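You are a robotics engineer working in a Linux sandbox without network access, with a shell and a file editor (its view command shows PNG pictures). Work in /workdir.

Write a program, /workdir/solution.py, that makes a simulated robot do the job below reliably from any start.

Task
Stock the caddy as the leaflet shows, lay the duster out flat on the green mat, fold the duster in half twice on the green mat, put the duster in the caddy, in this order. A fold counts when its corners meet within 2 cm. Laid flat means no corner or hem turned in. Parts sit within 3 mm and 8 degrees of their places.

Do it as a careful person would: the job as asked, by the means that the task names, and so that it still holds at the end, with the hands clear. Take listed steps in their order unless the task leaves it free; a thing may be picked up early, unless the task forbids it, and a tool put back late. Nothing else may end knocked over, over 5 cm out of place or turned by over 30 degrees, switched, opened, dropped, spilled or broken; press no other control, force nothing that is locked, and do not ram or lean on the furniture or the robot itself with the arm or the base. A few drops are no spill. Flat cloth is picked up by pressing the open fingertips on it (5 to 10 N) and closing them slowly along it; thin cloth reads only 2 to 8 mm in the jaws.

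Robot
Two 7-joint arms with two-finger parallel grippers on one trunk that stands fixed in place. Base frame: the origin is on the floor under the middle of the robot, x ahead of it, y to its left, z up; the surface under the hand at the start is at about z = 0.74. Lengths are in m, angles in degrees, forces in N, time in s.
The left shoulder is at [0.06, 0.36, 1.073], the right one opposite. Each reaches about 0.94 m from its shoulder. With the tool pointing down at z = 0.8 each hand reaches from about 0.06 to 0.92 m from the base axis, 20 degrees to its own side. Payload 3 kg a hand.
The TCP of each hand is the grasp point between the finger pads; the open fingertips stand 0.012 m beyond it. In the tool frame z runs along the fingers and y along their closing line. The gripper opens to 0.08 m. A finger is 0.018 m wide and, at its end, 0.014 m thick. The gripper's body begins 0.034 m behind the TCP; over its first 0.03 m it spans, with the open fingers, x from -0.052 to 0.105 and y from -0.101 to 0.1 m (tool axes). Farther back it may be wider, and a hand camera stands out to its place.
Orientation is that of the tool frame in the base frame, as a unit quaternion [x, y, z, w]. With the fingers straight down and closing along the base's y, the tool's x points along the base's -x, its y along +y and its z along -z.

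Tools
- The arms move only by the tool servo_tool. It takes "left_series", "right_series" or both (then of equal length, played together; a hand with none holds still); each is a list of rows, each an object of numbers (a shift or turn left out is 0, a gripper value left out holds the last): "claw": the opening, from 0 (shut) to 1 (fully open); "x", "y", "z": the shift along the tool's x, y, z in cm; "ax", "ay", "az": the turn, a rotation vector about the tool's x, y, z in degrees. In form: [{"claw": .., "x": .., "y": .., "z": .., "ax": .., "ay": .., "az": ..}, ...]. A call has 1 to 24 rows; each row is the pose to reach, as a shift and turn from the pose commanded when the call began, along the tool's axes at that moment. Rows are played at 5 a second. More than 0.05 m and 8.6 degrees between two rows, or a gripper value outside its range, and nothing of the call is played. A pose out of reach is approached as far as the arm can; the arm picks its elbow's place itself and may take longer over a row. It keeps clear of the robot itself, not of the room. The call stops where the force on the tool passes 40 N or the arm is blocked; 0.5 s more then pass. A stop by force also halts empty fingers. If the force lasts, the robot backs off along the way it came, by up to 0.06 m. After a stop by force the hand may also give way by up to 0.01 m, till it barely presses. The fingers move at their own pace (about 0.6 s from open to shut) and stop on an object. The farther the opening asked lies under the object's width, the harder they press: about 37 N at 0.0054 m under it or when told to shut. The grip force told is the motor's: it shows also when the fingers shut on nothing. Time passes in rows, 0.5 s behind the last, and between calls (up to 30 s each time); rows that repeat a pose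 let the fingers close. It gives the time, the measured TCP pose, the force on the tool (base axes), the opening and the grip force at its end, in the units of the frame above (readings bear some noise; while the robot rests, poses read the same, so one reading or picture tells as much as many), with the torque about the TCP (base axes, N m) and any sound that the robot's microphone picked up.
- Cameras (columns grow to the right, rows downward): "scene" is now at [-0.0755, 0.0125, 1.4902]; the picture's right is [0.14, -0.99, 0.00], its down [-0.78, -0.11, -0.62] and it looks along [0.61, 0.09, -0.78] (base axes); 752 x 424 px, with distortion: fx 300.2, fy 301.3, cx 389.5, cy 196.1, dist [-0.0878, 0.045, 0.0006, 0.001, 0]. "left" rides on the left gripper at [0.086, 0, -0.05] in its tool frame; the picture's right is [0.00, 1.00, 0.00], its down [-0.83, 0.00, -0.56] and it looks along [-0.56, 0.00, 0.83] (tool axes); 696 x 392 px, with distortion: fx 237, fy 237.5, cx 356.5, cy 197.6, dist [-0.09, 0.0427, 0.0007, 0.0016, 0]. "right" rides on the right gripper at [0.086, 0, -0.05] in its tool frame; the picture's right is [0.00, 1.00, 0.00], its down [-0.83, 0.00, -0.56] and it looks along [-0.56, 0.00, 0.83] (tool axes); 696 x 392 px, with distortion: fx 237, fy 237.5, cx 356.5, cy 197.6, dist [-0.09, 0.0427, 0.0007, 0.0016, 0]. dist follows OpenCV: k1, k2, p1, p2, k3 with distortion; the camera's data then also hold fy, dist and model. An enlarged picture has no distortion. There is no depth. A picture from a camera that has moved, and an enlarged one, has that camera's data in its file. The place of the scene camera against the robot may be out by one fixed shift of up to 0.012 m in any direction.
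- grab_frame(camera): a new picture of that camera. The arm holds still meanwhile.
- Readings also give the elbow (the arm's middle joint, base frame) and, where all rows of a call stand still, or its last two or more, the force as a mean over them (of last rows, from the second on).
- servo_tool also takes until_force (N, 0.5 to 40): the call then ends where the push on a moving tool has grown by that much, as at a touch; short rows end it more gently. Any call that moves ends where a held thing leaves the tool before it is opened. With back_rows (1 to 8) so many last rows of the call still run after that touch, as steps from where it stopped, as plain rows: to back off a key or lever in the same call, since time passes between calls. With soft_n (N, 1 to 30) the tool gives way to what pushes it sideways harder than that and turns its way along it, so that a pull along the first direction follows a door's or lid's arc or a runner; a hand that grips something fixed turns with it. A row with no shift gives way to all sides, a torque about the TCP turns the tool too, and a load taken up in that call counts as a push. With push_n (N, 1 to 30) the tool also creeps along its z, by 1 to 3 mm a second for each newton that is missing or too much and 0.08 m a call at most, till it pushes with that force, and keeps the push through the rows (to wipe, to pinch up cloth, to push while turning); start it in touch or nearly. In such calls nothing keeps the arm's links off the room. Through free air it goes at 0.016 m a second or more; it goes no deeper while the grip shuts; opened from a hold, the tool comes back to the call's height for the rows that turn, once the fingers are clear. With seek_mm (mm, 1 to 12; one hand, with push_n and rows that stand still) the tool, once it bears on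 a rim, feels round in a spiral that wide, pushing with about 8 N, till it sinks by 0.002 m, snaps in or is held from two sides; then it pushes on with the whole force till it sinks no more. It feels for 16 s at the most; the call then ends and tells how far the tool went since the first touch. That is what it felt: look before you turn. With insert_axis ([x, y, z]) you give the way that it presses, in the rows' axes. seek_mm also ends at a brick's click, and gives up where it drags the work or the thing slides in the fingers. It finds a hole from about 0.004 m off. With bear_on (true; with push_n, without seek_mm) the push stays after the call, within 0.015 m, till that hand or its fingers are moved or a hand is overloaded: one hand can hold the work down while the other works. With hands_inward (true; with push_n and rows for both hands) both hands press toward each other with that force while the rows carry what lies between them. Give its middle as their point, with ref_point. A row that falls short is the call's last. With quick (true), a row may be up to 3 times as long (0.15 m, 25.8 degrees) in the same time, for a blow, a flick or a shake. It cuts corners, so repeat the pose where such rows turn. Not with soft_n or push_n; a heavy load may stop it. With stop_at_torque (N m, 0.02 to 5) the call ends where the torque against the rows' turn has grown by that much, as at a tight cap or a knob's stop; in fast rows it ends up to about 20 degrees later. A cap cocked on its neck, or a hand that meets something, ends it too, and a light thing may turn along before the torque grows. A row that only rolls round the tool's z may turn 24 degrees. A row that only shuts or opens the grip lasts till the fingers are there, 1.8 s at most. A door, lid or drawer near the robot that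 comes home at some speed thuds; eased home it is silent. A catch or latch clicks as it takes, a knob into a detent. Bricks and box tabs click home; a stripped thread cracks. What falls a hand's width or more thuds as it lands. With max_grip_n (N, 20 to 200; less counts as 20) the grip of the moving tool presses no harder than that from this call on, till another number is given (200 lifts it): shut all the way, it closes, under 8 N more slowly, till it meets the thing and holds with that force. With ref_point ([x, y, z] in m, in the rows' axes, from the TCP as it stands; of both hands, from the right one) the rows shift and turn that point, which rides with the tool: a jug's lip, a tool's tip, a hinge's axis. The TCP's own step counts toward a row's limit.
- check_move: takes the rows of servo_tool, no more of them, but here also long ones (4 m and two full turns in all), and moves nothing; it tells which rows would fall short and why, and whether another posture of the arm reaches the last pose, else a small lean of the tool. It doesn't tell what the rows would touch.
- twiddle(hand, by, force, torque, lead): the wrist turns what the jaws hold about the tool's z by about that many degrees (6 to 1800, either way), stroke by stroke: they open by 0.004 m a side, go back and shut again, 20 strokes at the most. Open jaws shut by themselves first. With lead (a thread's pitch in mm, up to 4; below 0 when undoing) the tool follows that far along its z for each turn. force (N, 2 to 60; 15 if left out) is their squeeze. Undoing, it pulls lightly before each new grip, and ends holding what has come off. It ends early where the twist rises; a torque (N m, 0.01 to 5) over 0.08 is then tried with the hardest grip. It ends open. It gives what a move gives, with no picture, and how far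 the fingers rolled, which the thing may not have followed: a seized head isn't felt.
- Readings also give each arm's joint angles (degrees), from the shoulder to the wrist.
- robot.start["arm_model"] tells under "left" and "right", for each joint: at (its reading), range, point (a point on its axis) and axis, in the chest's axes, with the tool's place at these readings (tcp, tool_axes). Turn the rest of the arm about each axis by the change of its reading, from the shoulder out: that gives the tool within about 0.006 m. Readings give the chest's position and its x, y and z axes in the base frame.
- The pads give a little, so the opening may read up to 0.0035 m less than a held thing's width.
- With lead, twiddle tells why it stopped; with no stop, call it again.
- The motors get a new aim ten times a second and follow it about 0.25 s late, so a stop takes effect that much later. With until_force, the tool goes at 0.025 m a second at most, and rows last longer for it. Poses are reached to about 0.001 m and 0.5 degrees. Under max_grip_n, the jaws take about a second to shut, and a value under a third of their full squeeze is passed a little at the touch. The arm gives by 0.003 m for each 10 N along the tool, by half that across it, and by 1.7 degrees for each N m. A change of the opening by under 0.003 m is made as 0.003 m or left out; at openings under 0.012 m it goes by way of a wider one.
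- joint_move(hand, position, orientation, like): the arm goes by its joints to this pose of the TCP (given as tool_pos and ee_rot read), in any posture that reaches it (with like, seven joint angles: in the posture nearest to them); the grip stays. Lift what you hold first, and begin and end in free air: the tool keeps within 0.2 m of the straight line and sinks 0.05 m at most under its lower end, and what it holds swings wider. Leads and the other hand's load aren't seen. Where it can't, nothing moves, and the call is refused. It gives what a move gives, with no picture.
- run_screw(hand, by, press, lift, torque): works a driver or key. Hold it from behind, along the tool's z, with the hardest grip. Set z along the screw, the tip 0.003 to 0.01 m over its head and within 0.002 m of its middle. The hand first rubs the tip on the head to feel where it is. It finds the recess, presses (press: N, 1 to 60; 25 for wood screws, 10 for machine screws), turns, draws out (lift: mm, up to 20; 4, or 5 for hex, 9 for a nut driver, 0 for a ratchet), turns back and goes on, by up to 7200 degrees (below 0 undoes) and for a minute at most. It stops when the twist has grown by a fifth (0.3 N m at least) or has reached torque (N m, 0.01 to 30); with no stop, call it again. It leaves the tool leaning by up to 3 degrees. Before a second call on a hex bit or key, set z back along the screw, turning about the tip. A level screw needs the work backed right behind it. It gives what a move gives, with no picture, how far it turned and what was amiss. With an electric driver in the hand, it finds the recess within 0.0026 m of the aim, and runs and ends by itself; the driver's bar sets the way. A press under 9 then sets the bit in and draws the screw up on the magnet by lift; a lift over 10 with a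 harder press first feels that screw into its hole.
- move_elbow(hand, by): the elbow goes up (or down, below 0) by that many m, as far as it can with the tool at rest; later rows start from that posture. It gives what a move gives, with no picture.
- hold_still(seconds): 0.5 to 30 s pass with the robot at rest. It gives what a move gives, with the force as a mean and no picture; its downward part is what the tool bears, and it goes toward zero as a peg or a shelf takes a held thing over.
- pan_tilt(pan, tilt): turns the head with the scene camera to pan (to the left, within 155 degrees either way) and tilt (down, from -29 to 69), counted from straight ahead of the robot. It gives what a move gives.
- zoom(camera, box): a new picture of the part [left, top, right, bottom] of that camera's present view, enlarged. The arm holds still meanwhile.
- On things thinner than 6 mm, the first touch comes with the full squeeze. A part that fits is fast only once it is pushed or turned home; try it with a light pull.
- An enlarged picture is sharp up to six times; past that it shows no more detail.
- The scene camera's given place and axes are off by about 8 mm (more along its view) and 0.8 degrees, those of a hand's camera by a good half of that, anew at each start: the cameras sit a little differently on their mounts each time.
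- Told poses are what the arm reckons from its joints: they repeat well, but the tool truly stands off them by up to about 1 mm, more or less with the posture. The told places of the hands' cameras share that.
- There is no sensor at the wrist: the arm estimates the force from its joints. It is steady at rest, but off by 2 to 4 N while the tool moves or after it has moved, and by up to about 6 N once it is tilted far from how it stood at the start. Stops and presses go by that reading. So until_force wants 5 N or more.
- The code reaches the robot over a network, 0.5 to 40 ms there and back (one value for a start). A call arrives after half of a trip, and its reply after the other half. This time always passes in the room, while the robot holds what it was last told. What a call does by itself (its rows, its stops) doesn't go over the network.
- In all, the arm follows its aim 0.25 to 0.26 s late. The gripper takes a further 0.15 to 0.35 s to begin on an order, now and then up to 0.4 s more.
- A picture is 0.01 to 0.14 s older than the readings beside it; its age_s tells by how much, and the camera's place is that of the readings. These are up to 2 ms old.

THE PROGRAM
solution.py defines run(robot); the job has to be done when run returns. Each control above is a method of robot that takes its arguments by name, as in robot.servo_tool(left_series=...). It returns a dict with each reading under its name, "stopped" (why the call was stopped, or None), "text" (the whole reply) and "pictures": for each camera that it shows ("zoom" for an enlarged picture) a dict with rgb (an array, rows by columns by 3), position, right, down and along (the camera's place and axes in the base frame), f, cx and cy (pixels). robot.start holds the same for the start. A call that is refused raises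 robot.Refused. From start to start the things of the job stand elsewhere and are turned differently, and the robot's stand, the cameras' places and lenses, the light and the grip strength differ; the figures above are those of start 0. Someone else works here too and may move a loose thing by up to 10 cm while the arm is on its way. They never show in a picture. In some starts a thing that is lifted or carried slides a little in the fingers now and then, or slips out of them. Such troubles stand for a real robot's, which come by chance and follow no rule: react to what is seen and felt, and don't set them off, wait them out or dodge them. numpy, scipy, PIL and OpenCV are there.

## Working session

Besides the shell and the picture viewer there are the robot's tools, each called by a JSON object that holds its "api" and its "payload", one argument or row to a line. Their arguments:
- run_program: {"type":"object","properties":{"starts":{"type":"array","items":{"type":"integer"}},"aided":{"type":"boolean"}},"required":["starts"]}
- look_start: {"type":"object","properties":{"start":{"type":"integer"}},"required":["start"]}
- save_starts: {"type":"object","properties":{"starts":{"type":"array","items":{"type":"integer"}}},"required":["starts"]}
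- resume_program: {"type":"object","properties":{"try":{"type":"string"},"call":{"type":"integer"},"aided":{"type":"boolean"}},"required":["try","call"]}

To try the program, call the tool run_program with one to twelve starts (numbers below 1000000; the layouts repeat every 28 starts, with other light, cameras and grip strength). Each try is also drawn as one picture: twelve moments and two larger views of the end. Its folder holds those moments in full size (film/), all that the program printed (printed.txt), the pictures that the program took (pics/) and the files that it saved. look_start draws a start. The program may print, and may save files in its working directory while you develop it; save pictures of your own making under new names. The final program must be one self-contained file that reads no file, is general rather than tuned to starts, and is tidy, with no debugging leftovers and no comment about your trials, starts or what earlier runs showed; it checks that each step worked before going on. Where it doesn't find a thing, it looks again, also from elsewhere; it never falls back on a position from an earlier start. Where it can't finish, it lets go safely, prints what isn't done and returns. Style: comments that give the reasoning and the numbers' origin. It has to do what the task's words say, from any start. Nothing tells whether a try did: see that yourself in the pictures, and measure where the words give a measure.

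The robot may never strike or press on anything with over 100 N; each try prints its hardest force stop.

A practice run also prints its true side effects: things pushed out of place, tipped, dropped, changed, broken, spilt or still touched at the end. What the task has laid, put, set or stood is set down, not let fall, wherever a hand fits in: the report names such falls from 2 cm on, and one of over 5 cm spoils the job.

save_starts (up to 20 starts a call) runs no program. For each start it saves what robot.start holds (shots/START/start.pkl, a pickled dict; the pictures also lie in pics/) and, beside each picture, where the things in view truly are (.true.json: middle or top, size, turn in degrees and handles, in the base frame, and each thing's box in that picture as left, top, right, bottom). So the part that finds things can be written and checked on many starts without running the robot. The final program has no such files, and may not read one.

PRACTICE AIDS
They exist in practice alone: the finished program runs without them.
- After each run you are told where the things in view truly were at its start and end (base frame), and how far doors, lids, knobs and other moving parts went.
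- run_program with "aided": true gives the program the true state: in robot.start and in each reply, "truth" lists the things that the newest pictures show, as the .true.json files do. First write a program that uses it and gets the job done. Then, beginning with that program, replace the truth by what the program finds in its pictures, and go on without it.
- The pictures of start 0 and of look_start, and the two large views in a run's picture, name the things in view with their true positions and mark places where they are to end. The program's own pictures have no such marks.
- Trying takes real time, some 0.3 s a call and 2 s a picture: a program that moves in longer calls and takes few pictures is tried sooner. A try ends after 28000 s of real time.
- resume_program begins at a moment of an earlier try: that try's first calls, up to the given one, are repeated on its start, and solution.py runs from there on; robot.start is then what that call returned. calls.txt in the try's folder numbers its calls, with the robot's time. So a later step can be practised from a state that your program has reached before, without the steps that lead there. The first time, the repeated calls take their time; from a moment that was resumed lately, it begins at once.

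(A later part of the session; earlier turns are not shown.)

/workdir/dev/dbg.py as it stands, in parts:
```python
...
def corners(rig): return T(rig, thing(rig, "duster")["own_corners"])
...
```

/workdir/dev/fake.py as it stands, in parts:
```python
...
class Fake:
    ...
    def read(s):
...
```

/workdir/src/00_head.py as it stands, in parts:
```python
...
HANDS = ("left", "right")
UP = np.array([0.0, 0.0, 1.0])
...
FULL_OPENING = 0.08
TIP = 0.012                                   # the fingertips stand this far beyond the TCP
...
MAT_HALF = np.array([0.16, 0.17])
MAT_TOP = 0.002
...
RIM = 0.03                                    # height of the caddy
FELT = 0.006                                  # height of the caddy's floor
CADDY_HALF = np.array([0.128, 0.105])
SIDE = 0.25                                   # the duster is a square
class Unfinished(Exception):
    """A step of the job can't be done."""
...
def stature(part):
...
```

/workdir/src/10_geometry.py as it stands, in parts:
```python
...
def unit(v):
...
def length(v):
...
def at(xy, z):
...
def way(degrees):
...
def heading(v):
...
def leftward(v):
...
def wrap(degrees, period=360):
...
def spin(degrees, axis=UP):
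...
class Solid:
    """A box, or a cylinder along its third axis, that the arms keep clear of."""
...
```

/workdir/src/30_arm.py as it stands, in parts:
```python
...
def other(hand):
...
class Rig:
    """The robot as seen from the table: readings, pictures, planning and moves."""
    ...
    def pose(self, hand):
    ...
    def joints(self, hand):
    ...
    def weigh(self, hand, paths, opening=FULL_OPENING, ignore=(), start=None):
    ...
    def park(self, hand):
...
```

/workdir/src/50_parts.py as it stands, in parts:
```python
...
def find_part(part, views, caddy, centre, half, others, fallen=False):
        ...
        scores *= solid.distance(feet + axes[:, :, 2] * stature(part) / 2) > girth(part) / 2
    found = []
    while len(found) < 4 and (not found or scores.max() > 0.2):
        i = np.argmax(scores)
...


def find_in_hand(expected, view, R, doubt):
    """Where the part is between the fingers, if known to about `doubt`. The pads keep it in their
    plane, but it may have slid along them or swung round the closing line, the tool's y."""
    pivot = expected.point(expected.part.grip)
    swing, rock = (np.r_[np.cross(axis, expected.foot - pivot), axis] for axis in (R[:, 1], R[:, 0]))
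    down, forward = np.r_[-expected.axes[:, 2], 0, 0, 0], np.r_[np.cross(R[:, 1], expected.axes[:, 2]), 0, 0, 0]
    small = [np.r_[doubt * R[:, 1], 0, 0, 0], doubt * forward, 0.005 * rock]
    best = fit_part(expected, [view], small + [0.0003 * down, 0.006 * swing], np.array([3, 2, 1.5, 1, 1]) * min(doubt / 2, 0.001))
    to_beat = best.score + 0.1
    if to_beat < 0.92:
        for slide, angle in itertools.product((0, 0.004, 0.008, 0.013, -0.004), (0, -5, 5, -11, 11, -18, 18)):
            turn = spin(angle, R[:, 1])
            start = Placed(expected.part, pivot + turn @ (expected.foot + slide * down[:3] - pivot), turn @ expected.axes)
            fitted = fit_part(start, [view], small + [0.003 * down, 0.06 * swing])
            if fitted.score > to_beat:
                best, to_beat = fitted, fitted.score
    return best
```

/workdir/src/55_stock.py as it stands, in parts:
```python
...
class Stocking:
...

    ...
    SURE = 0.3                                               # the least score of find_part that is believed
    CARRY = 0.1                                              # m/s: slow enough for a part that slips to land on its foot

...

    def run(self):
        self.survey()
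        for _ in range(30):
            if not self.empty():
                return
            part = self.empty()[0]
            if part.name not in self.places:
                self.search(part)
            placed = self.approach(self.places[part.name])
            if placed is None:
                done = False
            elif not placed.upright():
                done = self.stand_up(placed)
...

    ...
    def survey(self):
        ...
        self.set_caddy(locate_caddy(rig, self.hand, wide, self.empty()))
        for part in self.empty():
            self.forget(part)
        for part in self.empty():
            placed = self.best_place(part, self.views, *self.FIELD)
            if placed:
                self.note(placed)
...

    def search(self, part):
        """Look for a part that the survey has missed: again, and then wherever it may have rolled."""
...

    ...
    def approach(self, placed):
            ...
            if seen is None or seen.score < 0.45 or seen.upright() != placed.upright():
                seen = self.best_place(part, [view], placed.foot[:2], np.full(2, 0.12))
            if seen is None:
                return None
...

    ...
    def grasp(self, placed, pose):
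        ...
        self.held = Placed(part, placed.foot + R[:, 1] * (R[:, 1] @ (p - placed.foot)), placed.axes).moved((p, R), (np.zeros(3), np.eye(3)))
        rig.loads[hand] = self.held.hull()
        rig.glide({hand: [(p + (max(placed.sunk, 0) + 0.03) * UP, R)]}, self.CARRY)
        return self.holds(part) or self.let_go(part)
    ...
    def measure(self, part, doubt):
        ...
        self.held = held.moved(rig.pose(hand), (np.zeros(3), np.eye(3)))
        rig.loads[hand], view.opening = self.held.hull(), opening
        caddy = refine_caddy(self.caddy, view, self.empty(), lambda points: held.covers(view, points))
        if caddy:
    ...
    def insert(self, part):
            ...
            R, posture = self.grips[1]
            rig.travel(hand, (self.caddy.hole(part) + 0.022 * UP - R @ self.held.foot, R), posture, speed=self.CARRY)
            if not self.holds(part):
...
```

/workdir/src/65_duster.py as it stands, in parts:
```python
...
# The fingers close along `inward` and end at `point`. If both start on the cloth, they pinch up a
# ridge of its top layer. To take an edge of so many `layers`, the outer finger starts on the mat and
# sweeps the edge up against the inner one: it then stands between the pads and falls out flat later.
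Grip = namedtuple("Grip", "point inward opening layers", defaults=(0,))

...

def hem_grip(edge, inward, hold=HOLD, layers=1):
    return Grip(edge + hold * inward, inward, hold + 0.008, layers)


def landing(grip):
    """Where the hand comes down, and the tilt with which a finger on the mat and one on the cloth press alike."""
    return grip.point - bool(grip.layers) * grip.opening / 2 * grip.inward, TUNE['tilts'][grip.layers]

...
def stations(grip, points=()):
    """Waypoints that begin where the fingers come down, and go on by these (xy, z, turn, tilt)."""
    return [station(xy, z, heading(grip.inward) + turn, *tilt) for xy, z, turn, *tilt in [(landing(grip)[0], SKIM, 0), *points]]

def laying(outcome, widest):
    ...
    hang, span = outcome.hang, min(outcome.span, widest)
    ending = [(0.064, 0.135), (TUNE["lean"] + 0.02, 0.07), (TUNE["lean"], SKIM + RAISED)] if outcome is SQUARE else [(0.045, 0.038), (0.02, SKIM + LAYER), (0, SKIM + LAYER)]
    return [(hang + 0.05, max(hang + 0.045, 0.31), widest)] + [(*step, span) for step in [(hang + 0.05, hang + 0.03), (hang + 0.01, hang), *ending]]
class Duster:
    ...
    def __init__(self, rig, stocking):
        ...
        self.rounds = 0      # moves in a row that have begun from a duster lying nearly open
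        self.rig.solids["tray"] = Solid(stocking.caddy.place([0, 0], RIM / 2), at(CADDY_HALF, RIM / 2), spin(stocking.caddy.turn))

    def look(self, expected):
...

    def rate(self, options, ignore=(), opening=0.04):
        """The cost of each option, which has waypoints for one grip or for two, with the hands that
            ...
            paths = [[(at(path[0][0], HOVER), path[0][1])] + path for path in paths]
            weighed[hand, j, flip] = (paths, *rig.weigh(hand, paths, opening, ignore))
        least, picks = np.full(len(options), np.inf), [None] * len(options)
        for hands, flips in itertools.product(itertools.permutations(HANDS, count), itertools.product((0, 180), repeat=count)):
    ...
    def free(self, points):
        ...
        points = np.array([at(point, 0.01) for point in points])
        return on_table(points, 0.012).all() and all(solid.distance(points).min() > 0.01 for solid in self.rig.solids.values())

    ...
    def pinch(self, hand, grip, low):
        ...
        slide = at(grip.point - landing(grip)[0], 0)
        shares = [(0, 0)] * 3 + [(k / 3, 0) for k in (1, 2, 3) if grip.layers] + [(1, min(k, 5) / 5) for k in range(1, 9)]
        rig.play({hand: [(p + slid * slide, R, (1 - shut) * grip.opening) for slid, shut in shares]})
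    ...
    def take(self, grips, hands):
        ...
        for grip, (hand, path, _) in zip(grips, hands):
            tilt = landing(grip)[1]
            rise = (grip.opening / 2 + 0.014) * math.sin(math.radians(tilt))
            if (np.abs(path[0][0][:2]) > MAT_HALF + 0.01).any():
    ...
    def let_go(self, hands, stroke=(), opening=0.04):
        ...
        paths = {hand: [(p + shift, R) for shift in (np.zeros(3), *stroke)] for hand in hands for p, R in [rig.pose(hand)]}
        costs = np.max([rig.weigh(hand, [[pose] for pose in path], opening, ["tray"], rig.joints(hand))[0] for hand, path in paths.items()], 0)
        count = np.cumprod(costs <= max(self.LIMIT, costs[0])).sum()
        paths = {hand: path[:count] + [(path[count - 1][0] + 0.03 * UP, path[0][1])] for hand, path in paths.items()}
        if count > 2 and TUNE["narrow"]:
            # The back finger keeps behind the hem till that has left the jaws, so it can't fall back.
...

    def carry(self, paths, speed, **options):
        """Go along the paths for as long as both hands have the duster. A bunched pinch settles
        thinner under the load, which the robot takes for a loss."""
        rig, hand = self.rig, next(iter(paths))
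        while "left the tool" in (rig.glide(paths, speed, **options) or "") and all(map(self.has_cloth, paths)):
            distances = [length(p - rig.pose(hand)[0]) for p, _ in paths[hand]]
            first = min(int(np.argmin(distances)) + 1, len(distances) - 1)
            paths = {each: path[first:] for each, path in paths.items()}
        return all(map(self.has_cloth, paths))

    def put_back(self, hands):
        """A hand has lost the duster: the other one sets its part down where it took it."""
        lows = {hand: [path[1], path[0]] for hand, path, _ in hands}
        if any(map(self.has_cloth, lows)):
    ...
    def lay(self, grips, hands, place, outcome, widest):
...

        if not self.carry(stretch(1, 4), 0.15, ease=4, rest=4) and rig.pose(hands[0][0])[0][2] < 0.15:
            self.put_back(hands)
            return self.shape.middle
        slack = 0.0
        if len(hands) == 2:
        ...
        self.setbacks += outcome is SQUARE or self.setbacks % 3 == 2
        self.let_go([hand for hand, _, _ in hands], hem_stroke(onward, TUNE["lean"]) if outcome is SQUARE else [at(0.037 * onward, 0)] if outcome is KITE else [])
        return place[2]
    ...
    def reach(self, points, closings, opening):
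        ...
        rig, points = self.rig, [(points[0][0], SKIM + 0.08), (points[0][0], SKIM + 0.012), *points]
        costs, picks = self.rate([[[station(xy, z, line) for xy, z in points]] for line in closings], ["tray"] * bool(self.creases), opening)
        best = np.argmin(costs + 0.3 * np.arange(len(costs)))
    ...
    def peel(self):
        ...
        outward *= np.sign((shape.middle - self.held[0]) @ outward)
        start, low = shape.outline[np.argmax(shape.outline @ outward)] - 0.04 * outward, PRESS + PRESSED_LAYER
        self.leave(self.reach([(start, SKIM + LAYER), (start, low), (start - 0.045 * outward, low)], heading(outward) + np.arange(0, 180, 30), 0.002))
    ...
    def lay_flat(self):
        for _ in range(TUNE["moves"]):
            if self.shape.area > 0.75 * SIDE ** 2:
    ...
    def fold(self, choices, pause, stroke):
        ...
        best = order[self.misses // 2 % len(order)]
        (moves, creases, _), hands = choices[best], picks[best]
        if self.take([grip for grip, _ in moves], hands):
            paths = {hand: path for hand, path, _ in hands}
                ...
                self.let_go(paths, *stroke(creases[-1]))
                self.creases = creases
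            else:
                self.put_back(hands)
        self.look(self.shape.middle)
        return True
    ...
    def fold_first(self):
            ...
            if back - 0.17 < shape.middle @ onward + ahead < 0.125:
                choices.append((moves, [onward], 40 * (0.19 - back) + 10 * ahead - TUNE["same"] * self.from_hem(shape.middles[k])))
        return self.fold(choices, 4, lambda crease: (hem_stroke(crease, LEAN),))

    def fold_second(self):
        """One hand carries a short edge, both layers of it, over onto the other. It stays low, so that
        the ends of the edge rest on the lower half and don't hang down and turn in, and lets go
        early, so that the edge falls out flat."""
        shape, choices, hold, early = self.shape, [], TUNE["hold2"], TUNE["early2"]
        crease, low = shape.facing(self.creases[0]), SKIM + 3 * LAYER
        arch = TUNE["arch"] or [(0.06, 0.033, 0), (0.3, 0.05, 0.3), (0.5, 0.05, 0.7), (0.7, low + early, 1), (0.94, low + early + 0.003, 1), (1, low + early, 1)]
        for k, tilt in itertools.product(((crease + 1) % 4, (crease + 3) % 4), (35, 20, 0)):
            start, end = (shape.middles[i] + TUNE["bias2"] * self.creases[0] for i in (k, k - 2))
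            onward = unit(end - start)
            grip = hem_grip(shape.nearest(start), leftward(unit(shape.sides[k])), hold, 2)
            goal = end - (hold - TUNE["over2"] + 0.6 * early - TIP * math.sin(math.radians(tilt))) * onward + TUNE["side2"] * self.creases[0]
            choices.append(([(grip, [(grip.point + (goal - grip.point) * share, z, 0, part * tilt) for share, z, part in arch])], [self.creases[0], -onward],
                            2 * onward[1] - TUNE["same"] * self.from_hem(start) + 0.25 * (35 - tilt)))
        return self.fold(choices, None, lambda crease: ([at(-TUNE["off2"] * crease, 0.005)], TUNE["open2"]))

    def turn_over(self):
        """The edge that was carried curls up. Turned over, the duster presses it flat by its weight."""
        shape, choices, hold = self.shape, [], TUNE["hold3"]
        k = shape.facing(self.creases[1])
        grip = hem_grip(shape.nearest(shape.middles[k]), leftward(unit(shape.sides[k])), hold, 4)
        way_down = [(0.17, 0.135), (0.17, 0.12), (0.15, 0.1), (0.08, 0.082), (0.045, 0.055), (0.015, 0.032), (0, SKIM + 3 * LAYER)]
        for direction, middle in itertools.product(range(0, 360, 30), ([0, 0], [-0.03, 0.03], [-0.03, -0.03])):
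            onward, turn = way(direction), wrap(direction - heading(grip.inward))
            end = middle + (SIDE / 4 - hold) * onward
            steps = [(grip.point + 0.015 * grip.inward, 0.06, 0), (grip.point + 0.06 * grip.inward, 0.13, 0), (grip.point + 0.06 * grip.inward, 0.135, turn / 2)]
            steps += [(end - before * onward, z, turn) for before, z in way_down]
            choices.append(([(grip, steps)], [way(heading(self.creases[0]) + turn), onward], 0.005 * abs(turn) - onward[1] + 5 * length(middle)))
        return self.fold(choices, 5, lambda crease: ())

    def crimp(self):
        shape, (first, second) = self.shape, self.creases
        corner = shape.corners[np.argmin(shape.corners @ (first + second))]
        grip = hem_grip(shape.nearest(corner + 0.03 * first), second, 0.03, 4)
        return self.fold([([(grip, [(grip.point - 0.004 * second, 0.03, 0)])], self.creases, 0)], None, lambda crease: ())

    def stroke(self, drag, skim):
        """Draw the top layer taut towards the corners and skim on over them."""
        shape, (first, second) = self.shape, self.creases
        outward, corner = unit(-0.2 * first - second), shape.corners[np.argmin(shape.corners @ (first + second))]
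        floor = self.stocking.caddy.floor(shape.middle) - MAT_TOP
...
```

```bash
cd /workdir && cat dev/tiles.py | head -20; python3 - <<'EOF'
import cv2,glob,numpy as np
fs=sorted(glob.glob('runs/079_start1/t*.jpg')); ims=[cv2.resize(cv2.imread(f),(270,270)) for f in fs]
while len(ims)%6: ims.append(np.zeros_like(ims[0]))
cv2.imwrite('view/m.png',np.vstack([np.hstack(ims[i:i+6]) for i in range(0,len(ims),6)]))
EOF
grep -v "truth\|tips\|plan " runs/079_start1/log.txt | cut -c1-210 | sed -n 4,200p | awk 'NR>14' | head -70
```

```text
import sys,glob,cv2,numpy as np
run=sys.argv[1]; rows=[]; W=int(sys.argv[2]); 
for n in sys.argv[3:]:
    ims=[cv2.resize(cv2.imread(f),(W,W),interpolation=cv2.INTER_AREA) for f in sorted(glob.glob('/workdir/runs/%s_start%s/t[0-9][0-9].jpg'%(run,n)))]
    if ims: cv2.putText(ims[0],n,(3,W-6),0,.7,(255,255,255),2)
    rows.append(ims)
c=min(max(map(len,rows)),2000//W); rows=[r[i:i+c] for r in rows for i in range(0,max(1,len(r)),c)]
out=np.zeros((W*len(rows),W*c,3),np.uint8)
for i,r in enumerate(rows):
    for j,im in enumerate(r): out[i*W:i*W+W,j*W:j*W+W]=im
cv2.imwrite('/workdir/view/m.png',out)
   call 87 servo_tool | stopped in row 3 (left hand): the force on the tool passed its limit at 40 N (the readings are from after the stop); the commanded pose is now the mea [('left', [-136.0, 77.0, 16.0], [-2
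        pinch left False w 0.0 z 15.7 F [-2.  2.  5.] open 31
        let go span 0.268 [('right', 1.6, [123.0, 9.0, 16.0]), ('left', 0.0, [-136.0, 77.0, 16.0])]
 200.0 call 90 take False [('right', [123.0, 9.0], 'slide', 39.6), ('left', [-136.0, 77.0], 'slide', 40.0)]
 210.6 call 95 LOOK area 0.436 mid [-14.   8.] sides [ 93. 182. 326. 156.] short [16. 12. 13.  2.] real 342
        pinch left True w 1.8 z 15.3 F [-1.  1.  4.] open 37
        pinch right True w 1.6 z 15.9 F [ 0. -0.  2.] open 37
 243.0 call 107 take True [('left', [-139.0, 81.0], 'slide', 1.8), ('right', [116.0, 27.0], 'slide', 1.6)]
   call 108 servo_tool | stopped in row 9 (left hand): the held thing left the tool; the commanded pose is now the measured one [('left', [-153.0, 42.0, 169.0], [0.0, 1.0, -3.0]), ('right', [98.0, -30.0, 169.0]
   call 109 servo_tool | stopped in row 20 (right hand): the force on the tool changed by as much as was asked; the commanded pose now lies on the row's line, as far along as  [('left', [-159.0, 18.0, 194.0], [
        let go span 0.259 [('left', 0.0, [-68.0, 120.0, 21.0]), ('right', 1.6, [156.0, -9.0, 20.0])]
 271.1 call 119 LOOK area 0.437 mid [ 11. -42.] sides [136. 137. 322. 170.] short [27. 21.  3.  1.] real 484
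        peel
 297.9 call 130 LOOK area 0.436 mid [ 11. -41.] sides [260. 123. 335. 154.] short [104.  22.   3.   3.] real 521
        pinch right True w 1.6 z 15.8 F [ 1. -1.  2.] open 28
        pinch left True w 1.6 z 15.5 F [ 1. -1.  2.] open 31
 351.0 call 145 take True [('right', [-11.0, -102.0], 'slide', 1.6), ('left', [154.0, -1.0], 'slide', 1.6)]
   call 146 servo_tool | stopped in row 14 (right hand): the held thing left the tool; the commanded pose is now the measured one [('left', [166.0, 30.0, 238.0], [-8.0, -2.0, -11.0]), ('right', [57.0, -121.0, 2
   call 147 servo_tool | stopped in row 5 (left hand): the force on the tool changed by as much as was asked; the commanded pose now lies on the row's line, as far along as th [('left', [166.0, 30.0, 237.0], [-
        let go span 0.184 [('right', 0.0, [-108.0, -71.0, 48.0]), ('left', 1.6, [-62.0, 108.0, 50.0])]
 380.2 call 158 LOOK area 0.338 mid [26. 28.] sides [177. 120. 150. 208.] short [ 4. 25. 19.  3.] real 671
        pinch right False w 0.0 z 16.3 F [ 2. -1.  2.] open 31
        let go span 0.200 [('right', 0.0, [-51.0, -80.0, 16.0]), ('left', 31.3, [115.0, 32.0, 34.0])]
 437.2 call 173 take False [('right', [-51.0, -81.0], 'slide', 40.0), ('left', [100.0, 38.0], 'slide', 40.3)]
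 446.1 call 177 LOOK area 0.324 mid [28. 33.] sides [165. 113. 153. 203.] short [10. 19. 19.  5.] real 793
   call 190 servo_tool | right hand out of reach, approached as far as the arm can: row 5 (row 5: the arm would meet the other arm; short by 0.006 m and 0.0 degrees) [('right', [-43.0, -70.0, 15.0], [-2.0, -0.0
        model gap 0.048 [([112.0, 34.0, 34.0], [30.1, 34.4, 2.0, 118.3, -1.5, 28.9, -76.9]), ([-43.0, -70.0, 15.0], [41.7, 25.4, 0.1, 144.0, -5.6, 9.3, -43.8])]
        pinch right True w 2.1 z 15.9 F [ 0. -1.  3.] open 37
        pinch left True w 2.3 z 15.8 F [ 1. -0. -2.] open 37
 491.4 call 194 take True [('right', [-30.0, -71.0], 'slide', 2.1), ('left', [94.0, 41.0], 'slide', 2.3)]
   call 195 servo_tool | stopped in row 7 (right hand): the force on the tool passed its limit at 50 N (the readings are from after the stop); the commanded pose is now the me [('left', [102.0, 41.0, 101.0], [1
   call 196 servo_tool | stopped in row 2 (right hand): the force on the tool changed by as much as was asked; the commanded pose now lies on the row's line, as far along as t [('left', [103.0, 42.0, 101.0], [-
   call 197 servo_tool | stopped in row 4 (right hand): the force on the tool passed its limit at 53 N (the readings are from after the stop); the commanded pose is now the me [('left', [110.0, 42.0, 113.0], [-
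        let go span 0.172 [('right', 1.8, [-13.0, -74.0, 83.0]), ('left', 2.3, [110.0, 42.0, 113.0])]
 514.8 call 207 LOOK area 0.423 mid [61. 36.] sides [165. 196. 178. 303.] short [  6. 110.   8.   2.] real 912
        pinch left True w 1.6 z 16.1 F [-0.  1.  4.] open 31
 542.8 call 217 take True [('left', [-25.0, -93.0], 'slide', 1.6)]
   call 218 servo_tool | stopped in row 9 (left hand): the force on the tool passed its limit at 46 N (the readings are from after the stop); the commanded pose is now the mea [('left', [-5.0, -62.0, 120.0], [0
        let go  [('left', 0.0, [-5.0, -62.0, 120.0])]
 553.6 call 224 LOOK area 0.437 mid [61. 37.] sides [174.  99. 182. 281.] short [ 1. 17. 13.  1.] real 966
        pinch left True w 1.6 z 15.9 F [-0.  0.  2.] open 31
 568.5 call 230 take True [('left', [-33.0, -81.0], 'slide', 1.6)]
   call 231 servo_tool | stopped in row 9 (left hand): the force on the tool passed its limit at 47 N (the readings are from after the stop); the commanded pose is now the mea [('left', [-15.0, -53.0, 118.0], [
   call 232 servo_tool | stopped in row 5 (left hand): the force on the tool passed its limit at 48 N (the readings are from after the stop); the commanded pose is now the mea [('left', [7.0, -28.0, 130.0], [-3
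        let go  [('left', 0.0, [7.0, -28.0, 130.0])]
 580.2 call 238 LOOK area 0.445 mid [60. 32.] sides [187.  93. 174. 292.] short [ 2. 11. 12.  1.] real 1015
        pinch left True w 8.5 z 15.6 F [-1. -1.  4.] open 31
 600.2 call 244 take True [('left', [-31.0, -93.0], 'slide', 8.5)]
   call 245 servo_tool | stopped in row 8 (left hand): the held thing left the tool; the commanded pose is now the measured one [('left', [-3.0, -69.0, 160.0], [1.0, 1.0, -1.0])]
        let go  [('left', 0.0, [-129.0, -94.0, 19.0])]
 620.3 call 253 LOOK area 0.447 mid [61. 33.] sides [198.  80. 169. 296.] short [ 1.  0. 13.  1.] real 1070
        pinch left True w 1.8 z 15.3 F [1. 1. 1.] open 31
 635.2 call 259 take True [('left', [146.0, 19.0], 'slide', 1.8)]
   call 260 servo_tool | stopped in row 13 (left hand): the force on the tool passed its limit at 48 N (the readings are from after the stop); the commanded pose is now the me [('left', [147.0, -20.0, 204.0], [
   call 261 servo_tool | stopped in row 5 (left hand): the force on the tool passed its limit at 54 N (the readings are from after the stop); the commanded pose is now the mea [('left', [144.0, -38.0, 208.0], [
        let go  [('left', 1.6, [144.0, -38.0, 208.0])]
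 648.9 call 267 LOOK area 0.319 mid [122.  -1.] sides [ 78. 229. 195. 163.] short [27.  3. 51. 15.] real 1127
        pinch left True w 1.8 z 15.5 F [-0. -0.  1.] open 31
 668.4 call 273 take True [('left', [95.0, 49.0], 'slide', 1.8)]
   call 274 servo_tool | stopped in row 14 (left hand): the force on the tool passed its limit at 50 N (the readings are from after the stop); the commanded pose is now the me [('left', [120.0, -8.0, 222.0], [-
   call 275 servo_tool | stopped in row 5 (left hand): the force on the tool passed its limit at 52 N (the readings are from after the stop); the commanded pose is now the mea [('left', [130.0, -31.0, 225.0], [
        let go  [('left', 1.4, [130.0, -31.0, 225.0])]
 682.5 call 281 LOOK area 0.321 mid [118.  -9.] sides [214. 125. 156. 108.] short [12. 27.  7. 16.] real 1197
        pinch right True w 1.8 z 13.7 F [-0. -1.  4.] open 28
 709.7 call 290 take True [('right', [203.0, 17.0], 'slide', 1.8)]
   call 291 servo_tool | stopped in row 15 (right hand): the force on the tool passed its limit at 46 N (the readings are from after the stop); the commanded pose is now the m [('right', [185.0, -37.0, 248.0], 
   call 292 servo_tool | stopped in row 5 (right hand): the force on the tool passed its limit at 47 N (the readings are from after the stop); the commanded pose is now the me [('right', [176.0, -61.0, 258.0], 
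        let go  [('right', 1.6, [176.0, -61.0, 258.0])]
 724.1 call 298 LOOK area 0.219 mid [141. -25.] sides [202.  97. 203.  38.] short [ 9.  6. 11. 17.] real 1272
        pinch left True w 1.6 z 15.5 F [1. 1. 1.] open 31
```

View /workdir/view/m.png

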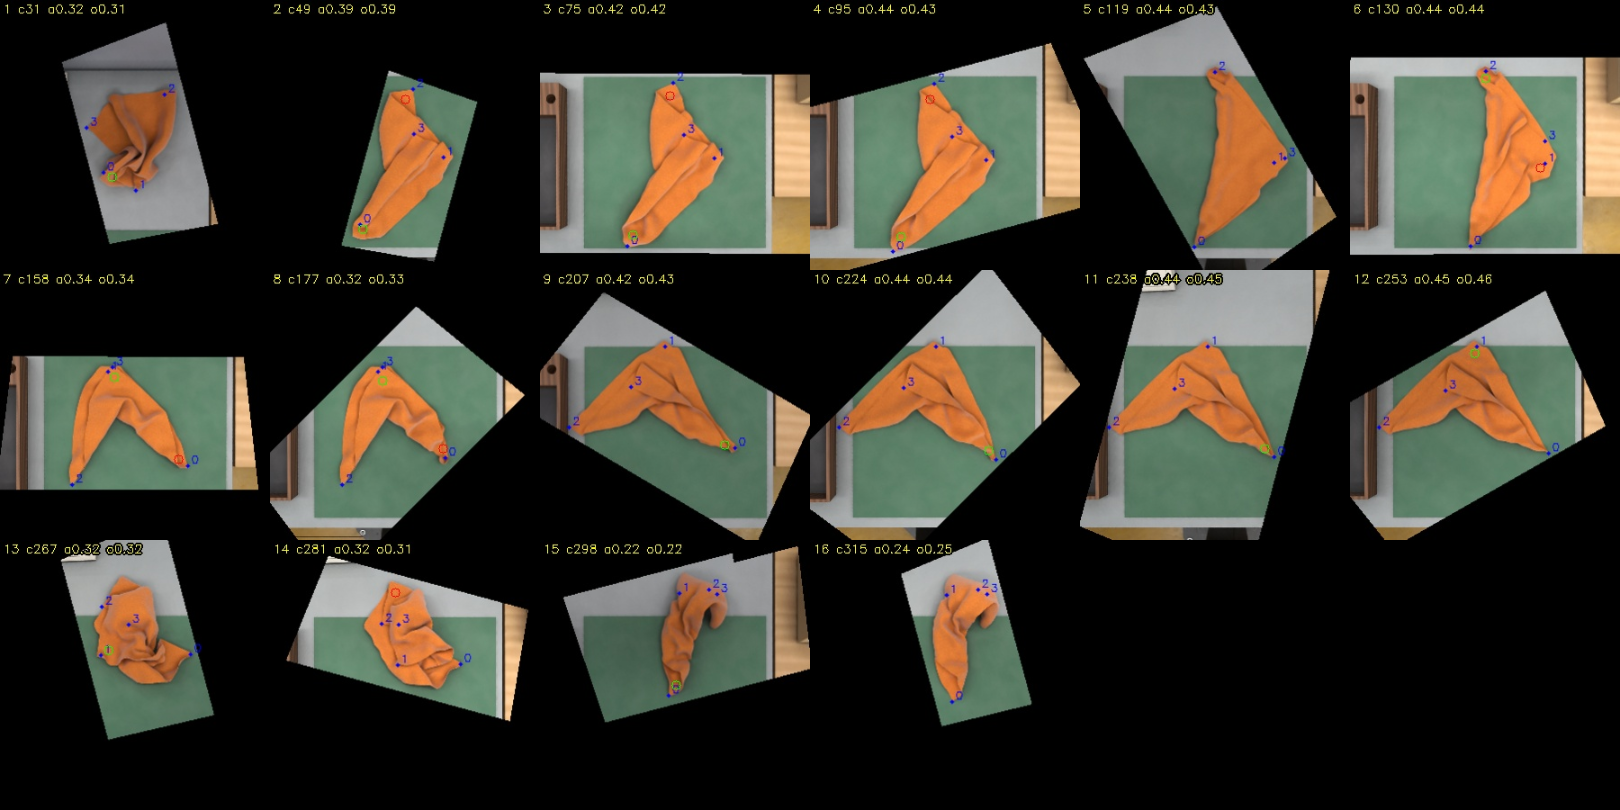

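```bash
cd /workdir && cp -r src src_bak_079 && python3 - <<'EOF'
def edit(p):
    global s, path
    path=p; s=open(p).read()
def save(): open(path,'w').write(s)
def rep(a,b):
    global s
    assert s.count(a)>=1, a
    s=s.replace(a,b)
def between(a,b,new):
    global s
    i=s.index(a); j=s.index(b,i) if b else len(s); s=s[:i]+new+s[j:]

edit('src/50_parts.py')
between('def find_in_hand(',None,'''def find_in_hand(expected, view, R, doubt):
    """Where the part is between the fingers, if known to about `doubt`. The pads keep it in their
    plane and all but upright, but it may have slid down between them as far as they reach."""
    pivot = expected.point(expected.part.grip)
    swing, rock = (np.r_[np.cross(axis, expected.foot - pivot), axis] for axis in (R[:, 1], R[:, 0]))
    down, forward = np.r_[-expected.axes[:, 2], 0, 0, 0], np.r_[np.cross(R[:, 1], expected.axes[:, 2]), 0, 0, 0]
    small = [np.r_[doubt * R[:, 1], 0, 0, 0], doubt * forward, 0.005 * rock, 0.006 * swing]
    best = fit_part(expected, [view], small + [0.0003 * down], np.array([3, 2, 1.5, 1, 1]) * min(doubt / 2, 0.001))
    to_beat = best.score + 0.08
    if to_beat < 0.95:
        for slide in np.arange(0.003, 0.03, 0.003):
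            fitted = fit_part(shifted(expected, slide * down), [view], small + [0.002 * down])
            if fitted.score > to_beat:
                best, to_beat = fitted, fitted.score
    return best
''')
rep('''    found = []
    while len(found) < 4''','''    # The duster's folds can pass for brass or for the yellow bottle, but no part lies amid its orange.
    around = (feet + axes[:, :, 2] * stature(part) / 2)[:, None] + 0.025 * np.array([at(way(angle), 0) for angle in range(0, 360, 45)])
    scores *= np.mean([orange(view, around, caddy)[0] for view in views], (0, 2)) < 0.3
    found = []
    while len(found) < 4''')
save()

edit('src/55_stock.py')
rep('''            if placed is None:
                done = False
''','''            if placed is None:
                done = self.forget(part)
''')
rep('''        for part in self.empty():
            self.forget(part)
        for part in self.empty():
            placed = self.best_place(part, self.views, *self.FIELD)
''','''        # A part that has been stood on the mat is out of these views, and keeps its place.
        sought = [part for part in self.empty() if part.name not in self.places or self.places[part.name].foot[1] > MAT_HALF[1]]
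        for part in sought:
            self.forget(part)
        for part in sought:
            placed = self.best_place(part, self.views, *self.FIELD)
''')
rep('''                seen = self.best_place(part, [view], placed.foot[:2], np.full(2, 0.12))
''','''                wider = self.best_place(part, [view], placed.foot[:2], np.full(2, 0.12))
                seen = wider if seen is None or (wider and wider.score > seen.score) else seen
''')
rep('''        rig.loads[hand] = self.held.hull()
        rig.glide({hand: [(p + (max(placed.sunk, 0) + 0.03) * UP, R)]}, self.CARRY)''','''        rig.loads[hand] = np.r_[self.held.hull(), self.held.hull() - self.SLIDE * R[2]]
        rig.glide({hand: [(p + (max(placed.sunk, 0) + 0.03) * UP, R)]}, self.CARRY)''')
rep('''    CARRY = 0.1   ''','''    SLIDE = 0.025                                            # how far a part can slide down the pads and still be held
    CARRY = 0.1   ''')
rep("(self.caddy.hole(part) + 0.022 * UP - R @ self.held.foot, R)","(self.caddy.hole(part) + (self.SLIDE + 0.005) * UP - R @ self.held.foot, R)")
rep('''        rig.loads[hand], view.opening = self.held.hull(), opening
''','''        view.opening = opening
''')
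rep('''    def search(self, part):''','''    def follow_caddy(self):
        """Look whether the caddy, with no empty hole left to measure it by, has been moved."""
        view = look_from(self.rig, [self.hand], at(self.caddy.middle, 0), 0.42, opening=FULL_OPENING)
        caddy = caddy_in([view])
        if caddy and (length(caddy.middle - self.caddy.middle) > 0.008 or abs(caddy.turn - self.caddy.turn) > 4):
            self.set_caddy(caddy)

    def search(self, part):''')
save()

edit('src/65_duster.py')
rep('''        self.rig.solids["tray"] = Solid(stocking.caddy.place([0, 0], RIM / 2), at(CADDY_HALF, RIM / 2), spin(stocking.caddy.turn))
''','''
    def run(self):
        """A fold that has come out badly can't be mended: the duster is then laid out anew."""
        self.look([0.28, -0.02])
        for _ in range(5):
            self.lay_flat()
            if self.fold_twice() and self.put_away():
                return
        raise Unfinished("the duster won't stay folded")
''')
rep("def rate(self, options, ignore=(), opening=0.04):","def rate(self, options, opening=0.04):")
rep("rig.weigh(hand, paths, opening, ignore))\n        least","rig.weigh(hand, paths, opening))\n        least")
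rep('''        return on_table(points, 0.012).all() and all(''','''        return on_table(points, 0.012).all() and not self.stocking.caddy.in_tray(points).any() and all(''')
rep('''opening, ["tray"], rig.joints(hand))[0]''','''opening, start=rig.joints(hand))[0]''')
rep('''for line in closings], ["tray"] * bool(self.creases), opening)''','''for line in closings], opening)''')
rep('''        if count > 2 and TUNE["narrow"]:''','''        if count > 2:''')
rep("def landing(grip):\n    \"\"\"Where the hand comes down, and the tilt with which a finger on the mat and one on the cloth press alike.\"\"\"\n    return grip.point - bool(grip.layers) * grip.opening / 2 * grip.inward, TUNE['tilts'][grip.layers]",
    "def landing(grip):\n    \"\"\"Where the hand comes down. For an edge, that puts the inner finger where the fingers will end.\"\"\"\n    return grip.point - grip.edge * grip.opening / 2 * grip.inward")
rep("landing(grip)[0]","landing(grip)")
rep("            tilt = landing(grip)[1]\n","            tilt = 1.5 * grip.edge   # so that the finger on the mat and the one on the cloth press alike\n")
rep('''To take an edge of so many `layers`, the outer''','''To take an `edge` with all its layers, the outer''')
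rep('"point inward opening layers", defaults=(0,)','"point inward opening edge", defaults=(False,)')
rep("def hem_grip(edge, inward, hold=HOLD, layers=1):\n    return Grip(edge + hold * inward, inward, hold + 0.008, layers)","def hem_grip(edge, inward, hold):\n    return Grip(edge + hold * inward, inward, hold + 0.008, True)")
rep("if grip.layers]","if grip.edge]")
rep('(TUNE["lean"] + 0.02, 0.07), (TUNE["lean"], SKIM + RAISED)','(0.03, 0.07), (0.01, SKIM + RAISED)')
rep('hem_stroke(onward, TUNE["lean"])','hem_stroke(onward, 0.01)')
between("    def carry(self, paths, speed","    def put_back",'''    def carry(self, paths, speed, **options):
        """Go along the paths; False if a hand loses the duster, or if it snags. A bunched pinch
        settles thinner under the load, which the robot takes for a loss."""
        rig, hand = self.rig, next(iter(paths))
        while True:
            stopped, held = rig.glide(paths, speed, **options) or "", all(map(self.has_cloth, paths))
            if not held or "left the tool" not in stopped:
                return held and "passed its limit" not in stopped
            distances = [length(p - rig.pose(hand)[0]) for p, _ in paths[hand]]
            first = min(int(np.argmin(distances)) + 1, len(distances) - 1)
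            paths = {each: path[first:] for each, path in paths.items()}

''')
rep('''        """A hand has lost the duster: the other one sets its part down where it took it."""''','''        """Set down what is still held where it was taken."""''')
rep('''        if not self.carry(stretch(1, 4), 0.15, ease=4, rest=4) and rig.pose(hands[0][0])[0][2] < 0.15:
            self.put_back(hands)
            return self.shape.middle
''','''        # If one hand loses it high up, the other still lays it down, drawn out.
        lifted = self.carry(stretch(1, 4), 0.15, ease=4, rest=4)
        if not lifted and (rig.pose(hands[0][0])[0][2] < 0.15 or all(self.has_cloth(hand) for hand, _, _ in hands)):
            self.put_back(hands)
            self.misses += 2
            return self.shape.middle
''')
rep("start, low = shape.outline[np.argmax(shape.outline @ outward)] - 0.04 * outward, PRESS + PRESSED_LAYER","start, low = shape.outline[np.argmax(shape.outline @ outward)] - 0.04 * outward, PRESS + 1.6 * PRESSED_LAYER")
rep('for _ in range(TUNE["moves"]):','for _ in range(40):')
rep('- TUNE["same"] * self.from_hem(shape.middles[k])','- 20 * self.from_hem(shape.middles[k])')
between("    def fold_second(self):",None,'''    def fold_second(self):
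        """One hand carries a short edge, both layers of it, over onto the other.

        It takes the edge near the corners, so that they don't hang down and turn in. Its arch is high
        and it tilts, so that the fingertips don't crease the cloth, and it lets go from on high."""
        shape, choices, hold = self.shape, [], TUNE["hold2"]
        crease = shape.facing(self.creases[0])
        arch = [(0.06, 0.036, 0), (0.2, 0.065, 0.3), (0.4, 0.082, 0.8), (0.6, 0.078, 1), (0.8, 0.062, 1), (1, 0.05, 1)]   # shares of the way and the tilt; height
        for k, tilt in itertools.product(((crease + 1) % 4, (crease + 3) % 4), (35, 20, 0)):
            start, end = (shape.middles[i] + TUNE["bias2"] * self.creases[0] for i in (k, k - 2))
            onward = unit(end - start)
            grip = hem_grip(shape.nearest(start), leftward(unit(shape.sides[k])), hold)
            goal = end - (hold + TUNE["short2"] - TIP * math.sin(math.radians(tilt))) * onward
            choices.append(([(grip, [(grip.point + (goal - grip.point) * share, z, 0, part * tilt) for share, z, part in arch])], [self.creases[0], -onward],
                            2 * onward[1] - 20 * self.from_hem(start) + 0.25 * (35 - tilt)))
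        return self.fold(choices, None, lambda crease: ([at(-0.02 * crease, 0.005)], 0.025))

    def open_corner(self):
        """Where the four corners lie on each other, and how much higher that is than on the mat."""
        shape = self.shape
        return shape.corners[np.argmin(shape.corners @ sum(self.creases))], self.stocking.caddy.floor(shape.middle) - MAT_TOP

    def skim(self):
        """Skim over the top layer towards the corners: that lays it down and draws it straight."""
        (corner, floor), (first, second) = self.open_corner(), self.creases
        outward, end, high = unit(-0.2 * first - second), corner + 0.012 * first, SKIM + floor + 0.005
        self.leave(self.reach([(end - 0.07 * outward, high), (end, high)], heading(outward) + np.array([90, 60, 120, 30, 150, 15, 165, 0]), 0.004))

    def press(self, opening, squeeze):
        (corner, floor), inward = self.open_corner(), unit(sum(self.creases))
        spot, low = corner + (0.016 + opening / 2) * inward, PRESS + floor + 3 * PRESSED_LAYER + 0.0005
        hand = self.reach([(spot, low + 0.01), (spot, low)], heading(inward) + np.array([0, 22, -22, 45, -45]), opening)
        if hand:
            self.rig.set_opening([hand], opening - squeeze, 5)
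        self.leave(hand)

    def neat(self, sizes, leeway=0.0):
        """Whether the outline is a rectangle of these sizes. Edges that miss each other by 2 cm
        widen it by 1 cm; its thickness adds 3 mm."""
        shape, sizes = self.shape, np.array(sizes)
        off = np.sort(shape.lengths) - np.repeat(sizes + 0.003, 2)
        return np.abs(off).max() < 0.011 + leeway and abs(shape.area - np.prod(sizes + 0.003)) < (0.004 + leeway / 2) * sizes[1] + 0.0004

    def fold_twice(self):
        """True once the duster lies on the mat in four even layers."""
        folds = [(self.fold_first, [SIDE, SIDE]), (self.fold_second, [SIDE / 2, SIDE])]
        for _ in range(10):
            if len(self.creases) == 2:
                break
            fold, sizes = folds[len(self.creases)]
            if not (self.neat(sizes) if self.creases else self.mend()) or not fold():
                return False
        else:
            return False
        self.finish("after2")
        return self.neat([SIDE / 2] * 2) and self.overhang() <= 0

    def finish(self, key):
        for name, *arguments in TUNE[key]:
            getattr(self, name)(*arguments)
            self.look(self.shape.middle)

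    # Putting it away.

    def stow(self):
        """Take the folded duster by the middle of a folded edge and draw it over the rim into the tray.
        It trails behind the hand, so that all its layers keep their places. False if the arms can't."""
        shape, caddy, hold, choices = self.shape, self.stocking.caddy, TUNE["hold3"], []
        onward, low, top = way(caddy.turn + 90), SKIM + FELT - MAT_TOP + 3 * LAYER, 0.129 - hold
        end = caddy.place(caddy.TRAY_MIDDLE - [0.015, 0], 0)[:2] + (SIDE / 4 - hold + 0.018) * onward
        for crease, penalty in zip(self.creases, (0.6, 0)):
            k = shape.facing(crease)
            inward = leftward(unit(shape.sides[k]))
            grip = hem_grip(shape.nearest(shape.middles[k]), inward, hold)
            # A Bezier curve that leaves the way the edge faces and meets the rim squarely.
            knots = np.array([grip.point, grip.point - 0.06 * inward, end - 0.2 * onward, end - 0.13 * onward])
            steps = [(grip.point - 0.004 * inward, 0.032, 0)]
            for t in (0.2, 0.4, 0.6, 0.8, 1):
                lead = [(1 - t) ** 2, 2 * t * (1 - t), t * t] @ np.diff(knots, axis=0)
                xy = [(1 - t) ** 3, 3 * t * (1 - t) ** 2, 3 * t * t * (1 - t), t ** 3] @ knots
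                turn = steps[-1][2] + wrap(heading(lead) - heading(-inward) - steps[-1][2])
                steps.append((xy, top if (end - xy) @ onward < 0.24 else 0.038, turn))
            steps += [(end - before * onward, z, turn) for before, z in ((0.09, top - 0.005), (0.03, low + 0.008), (0, low))]
            choices.append(([(grip, steps)], [way(heading(each) + turn) for each in self.creases], penalty - 2 * crease @ onward))
        return self.fold(choices, None, lambda crease: ())

    def put_away(self):
        """True once the duster lies in the tray, still folded."""
        self.stocking.follow_caddy()
        for _ in range(5):
            self.look(self.shape.middle) if _ == 0 else None
            if self.stocking.caddy.in_tray(self.shape.outline, -0.004).all():
                self.finish("after3")
                return self.neat([SIDE / 2] * 2, 0.01)
            if not self.neat([SIDE / 2] * 2, 0.004):
                return False
            if not self.stow():
                raise Unfinished("the hands can't get into the tray")
        return False


TUNE = dict(hold2=0.028, bias2=-0.02, short2=0.01, hold3=0.034, after2=[("skim",)], after3=[("skim",)])
''')
rep('''                self.creases = creases
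            else:
                self.put_back(hands)
        self.look(self.shape.middle)''','''                self.creases, middle = creases, np.mean([path[-1][0][:2] for path in paths.values()], 0)
            else:
                self.put_back(hands)
        self.look(middle)''')
rep('''        (moves, creases, _), hands = choices[best], picks[best]
''','''        (moves, creases, _), hands, middle = choices[best], picks[best], self.shape.middle
''')
rep('''        self.stocking.follow_caddy()
        for _ in range(5):
            self.look(self.shape.middle) if _ == 0 else None
''','''        for _ in range(5):
''')
rep('''            if not self.stow():
''','''            self.stocking.follow_caddy()
            if not self.stow():
''')
save()
open('src/90_run.py','w').write('''

# ----------------------------------------------------------------------------------- the job

def run(robot):
    rig, stocking, left_to_do = Rig(robot), None, "the caddy isn't stocked, and the duster isn't folded and put away"
    try:
        find_table(rig)
        hand = min(HANDS, key=lambda each: length(rig.arms[each].shoulder[:2] - Stocking.FIELD[0]))
        calibrate(rig, hand, move_mat=True)
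        stocking = Stocking(rig, hand)
        stocking.run()
        left_to_do = "the duster isn't folded and put away"
        calibrate(rig, other(hand), move_mat=False)
        Duster(rig, stocking).run()
    except Unfinished as reason:
        if stocking and len(rig.loads[stocking.hand]):
            stocking.put_down(stocking.held.part)
        print("Not done: %s, because %s." % (left_to_do, reason))
    for hand in HANDS:
        rig.park(hand)
''')
EOF
cat dev/s4.py | cut -c1-260; grep -n "grip.layers\|g.layers\|TUNE" src/*.py dev/k0.py | cut -c1-140
```

```text
TRUTH = {}
NAMES = [p.name for p in PARTS]
_c2 = Rig.call
def call2(self, name, **k):
    r = _c2(self, name, **k)
    for t in r.get("truth") or []:
        if t["name"] in NAMES + ["duster"]: TRUTH[t["name"]] = t
        if t["name"] == "caddy" and "top" in t: TRUTH["caddy"] = t
    return r
Rig.call = call2
def tinfo(rig, placed):
    t = TRUTH.get(placed.part.name)
    return "" if t is None else "err %s tilt %s" % (((placed.point(stature(placed.part) / 2) - T(rig, t["centre"])) * 1000).round(1), t.get("tilt"))
def show(r, rig): return "%s score %.2f up %s %s" % ((r.foot * 1000).round(), r.score, r.upright(), tinfo(rig, r)) if isinstance(r, Placed) else r
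def traced(name):
    f = getattr(Stocking, name)
    def g(self, *a, **k):
        rig = self.rig; who = getattr(a[0], "part", a[0]).name if a and name != "look_over" else ""
        if name != "best_place": rig.tag = name + " " + who
        r = f(self, *a, **k); extra = ""
        if name == "measure":
            h = self.in_hand(); p = rig.pose(self.hand)[0]; t = TRUTH.get(who); c = TRUTH.get("caddy")
            extra = "foot-hole %s tilt %.1f grip %.1f %s" % (((h.foot - self.caddy.hole(h.part)) * 1000).round(1), np.degrees(np.arccos(min(1, h.axes[2, 2]))), 1000 * (p[2] - h.foot[2] - h.part.grip), tinfo(rig, h))
        log("%6.1f" % rig.last["t"], name, who, "->", show(r, rig), extra); return r
    setattr(Stocking, name, g)
for n in "survey search best_place approach grasp measure insert check_seat stand_up put_down".split(): traced(n)
_fih = find_in_hand
def find_in_hand(e, v, R, d):
    r = _fih(e, v, R, d); log("        in hand score %.2f moved" % r.score, ((r.foot - e.foot) * 1000).round(1), "turned %.1f" % angle_between(r.axes, e.axes)); return r
def prepare(rig, robot):
    for t in robot.start.get("truth") or []:
        if t["name"] in NAMES: TRUTH[t["name"]] = t
    find_table(rig)
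    hand = min(HANDS, key=lambda h: length(rig.arms[h].shoulder[:2] - [0.05, 0.33]))
    rig.park(other(hand))
    calibrate(rig, hand, True); log("fine", rig.origin, heading(rig.axes[:, 0]), rig.mounts[hand], thing(rig, "green mat"))
    return hand
def run(robot):
    rig = Rig(robot)
    try:
        s = Stocking(rig, prepare(rig, robot)); s.run()
    except Unfinished as e: log("UNFINISHED", e); print(e)
    finally:
        dump(); log("real %.0f" % (time.time() - T0))
src/65_duster.py:497:        shape, choices, hold = self.shape, [], TUNE["hold2"]
src/65_duster.py:501:            start, end = (shape.middles[i] + TUNE["bias2"] * self.creases[0] for i in (k, k - 2))
src/65_duster.py:504:            goal = end - (hold + TUNE["short2"] - TIP * math.sin(math.radians(tilt))) * onward
src/65_duster.py:550:        for name, *arguments in TUNE[key]:
src/65_duster.py:559:        shape, caddy, hold, choices = self.shape, self.stocking.caddy, TUNE["hold3"], []
src/65_duster.py:592:TUNE = dict(hold2=0.028, bias2=-0.02, short2=0.01, hold3=0.034, after2=[("skim",)], after3=[("skim",)])
dev/k0.py:32:    log("%6.1f" % rig.last["t"], "call", rig.n, "take", r, [(h, (g.point * 1000).round().tolist(), "slide" if g.layers else "ti
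```

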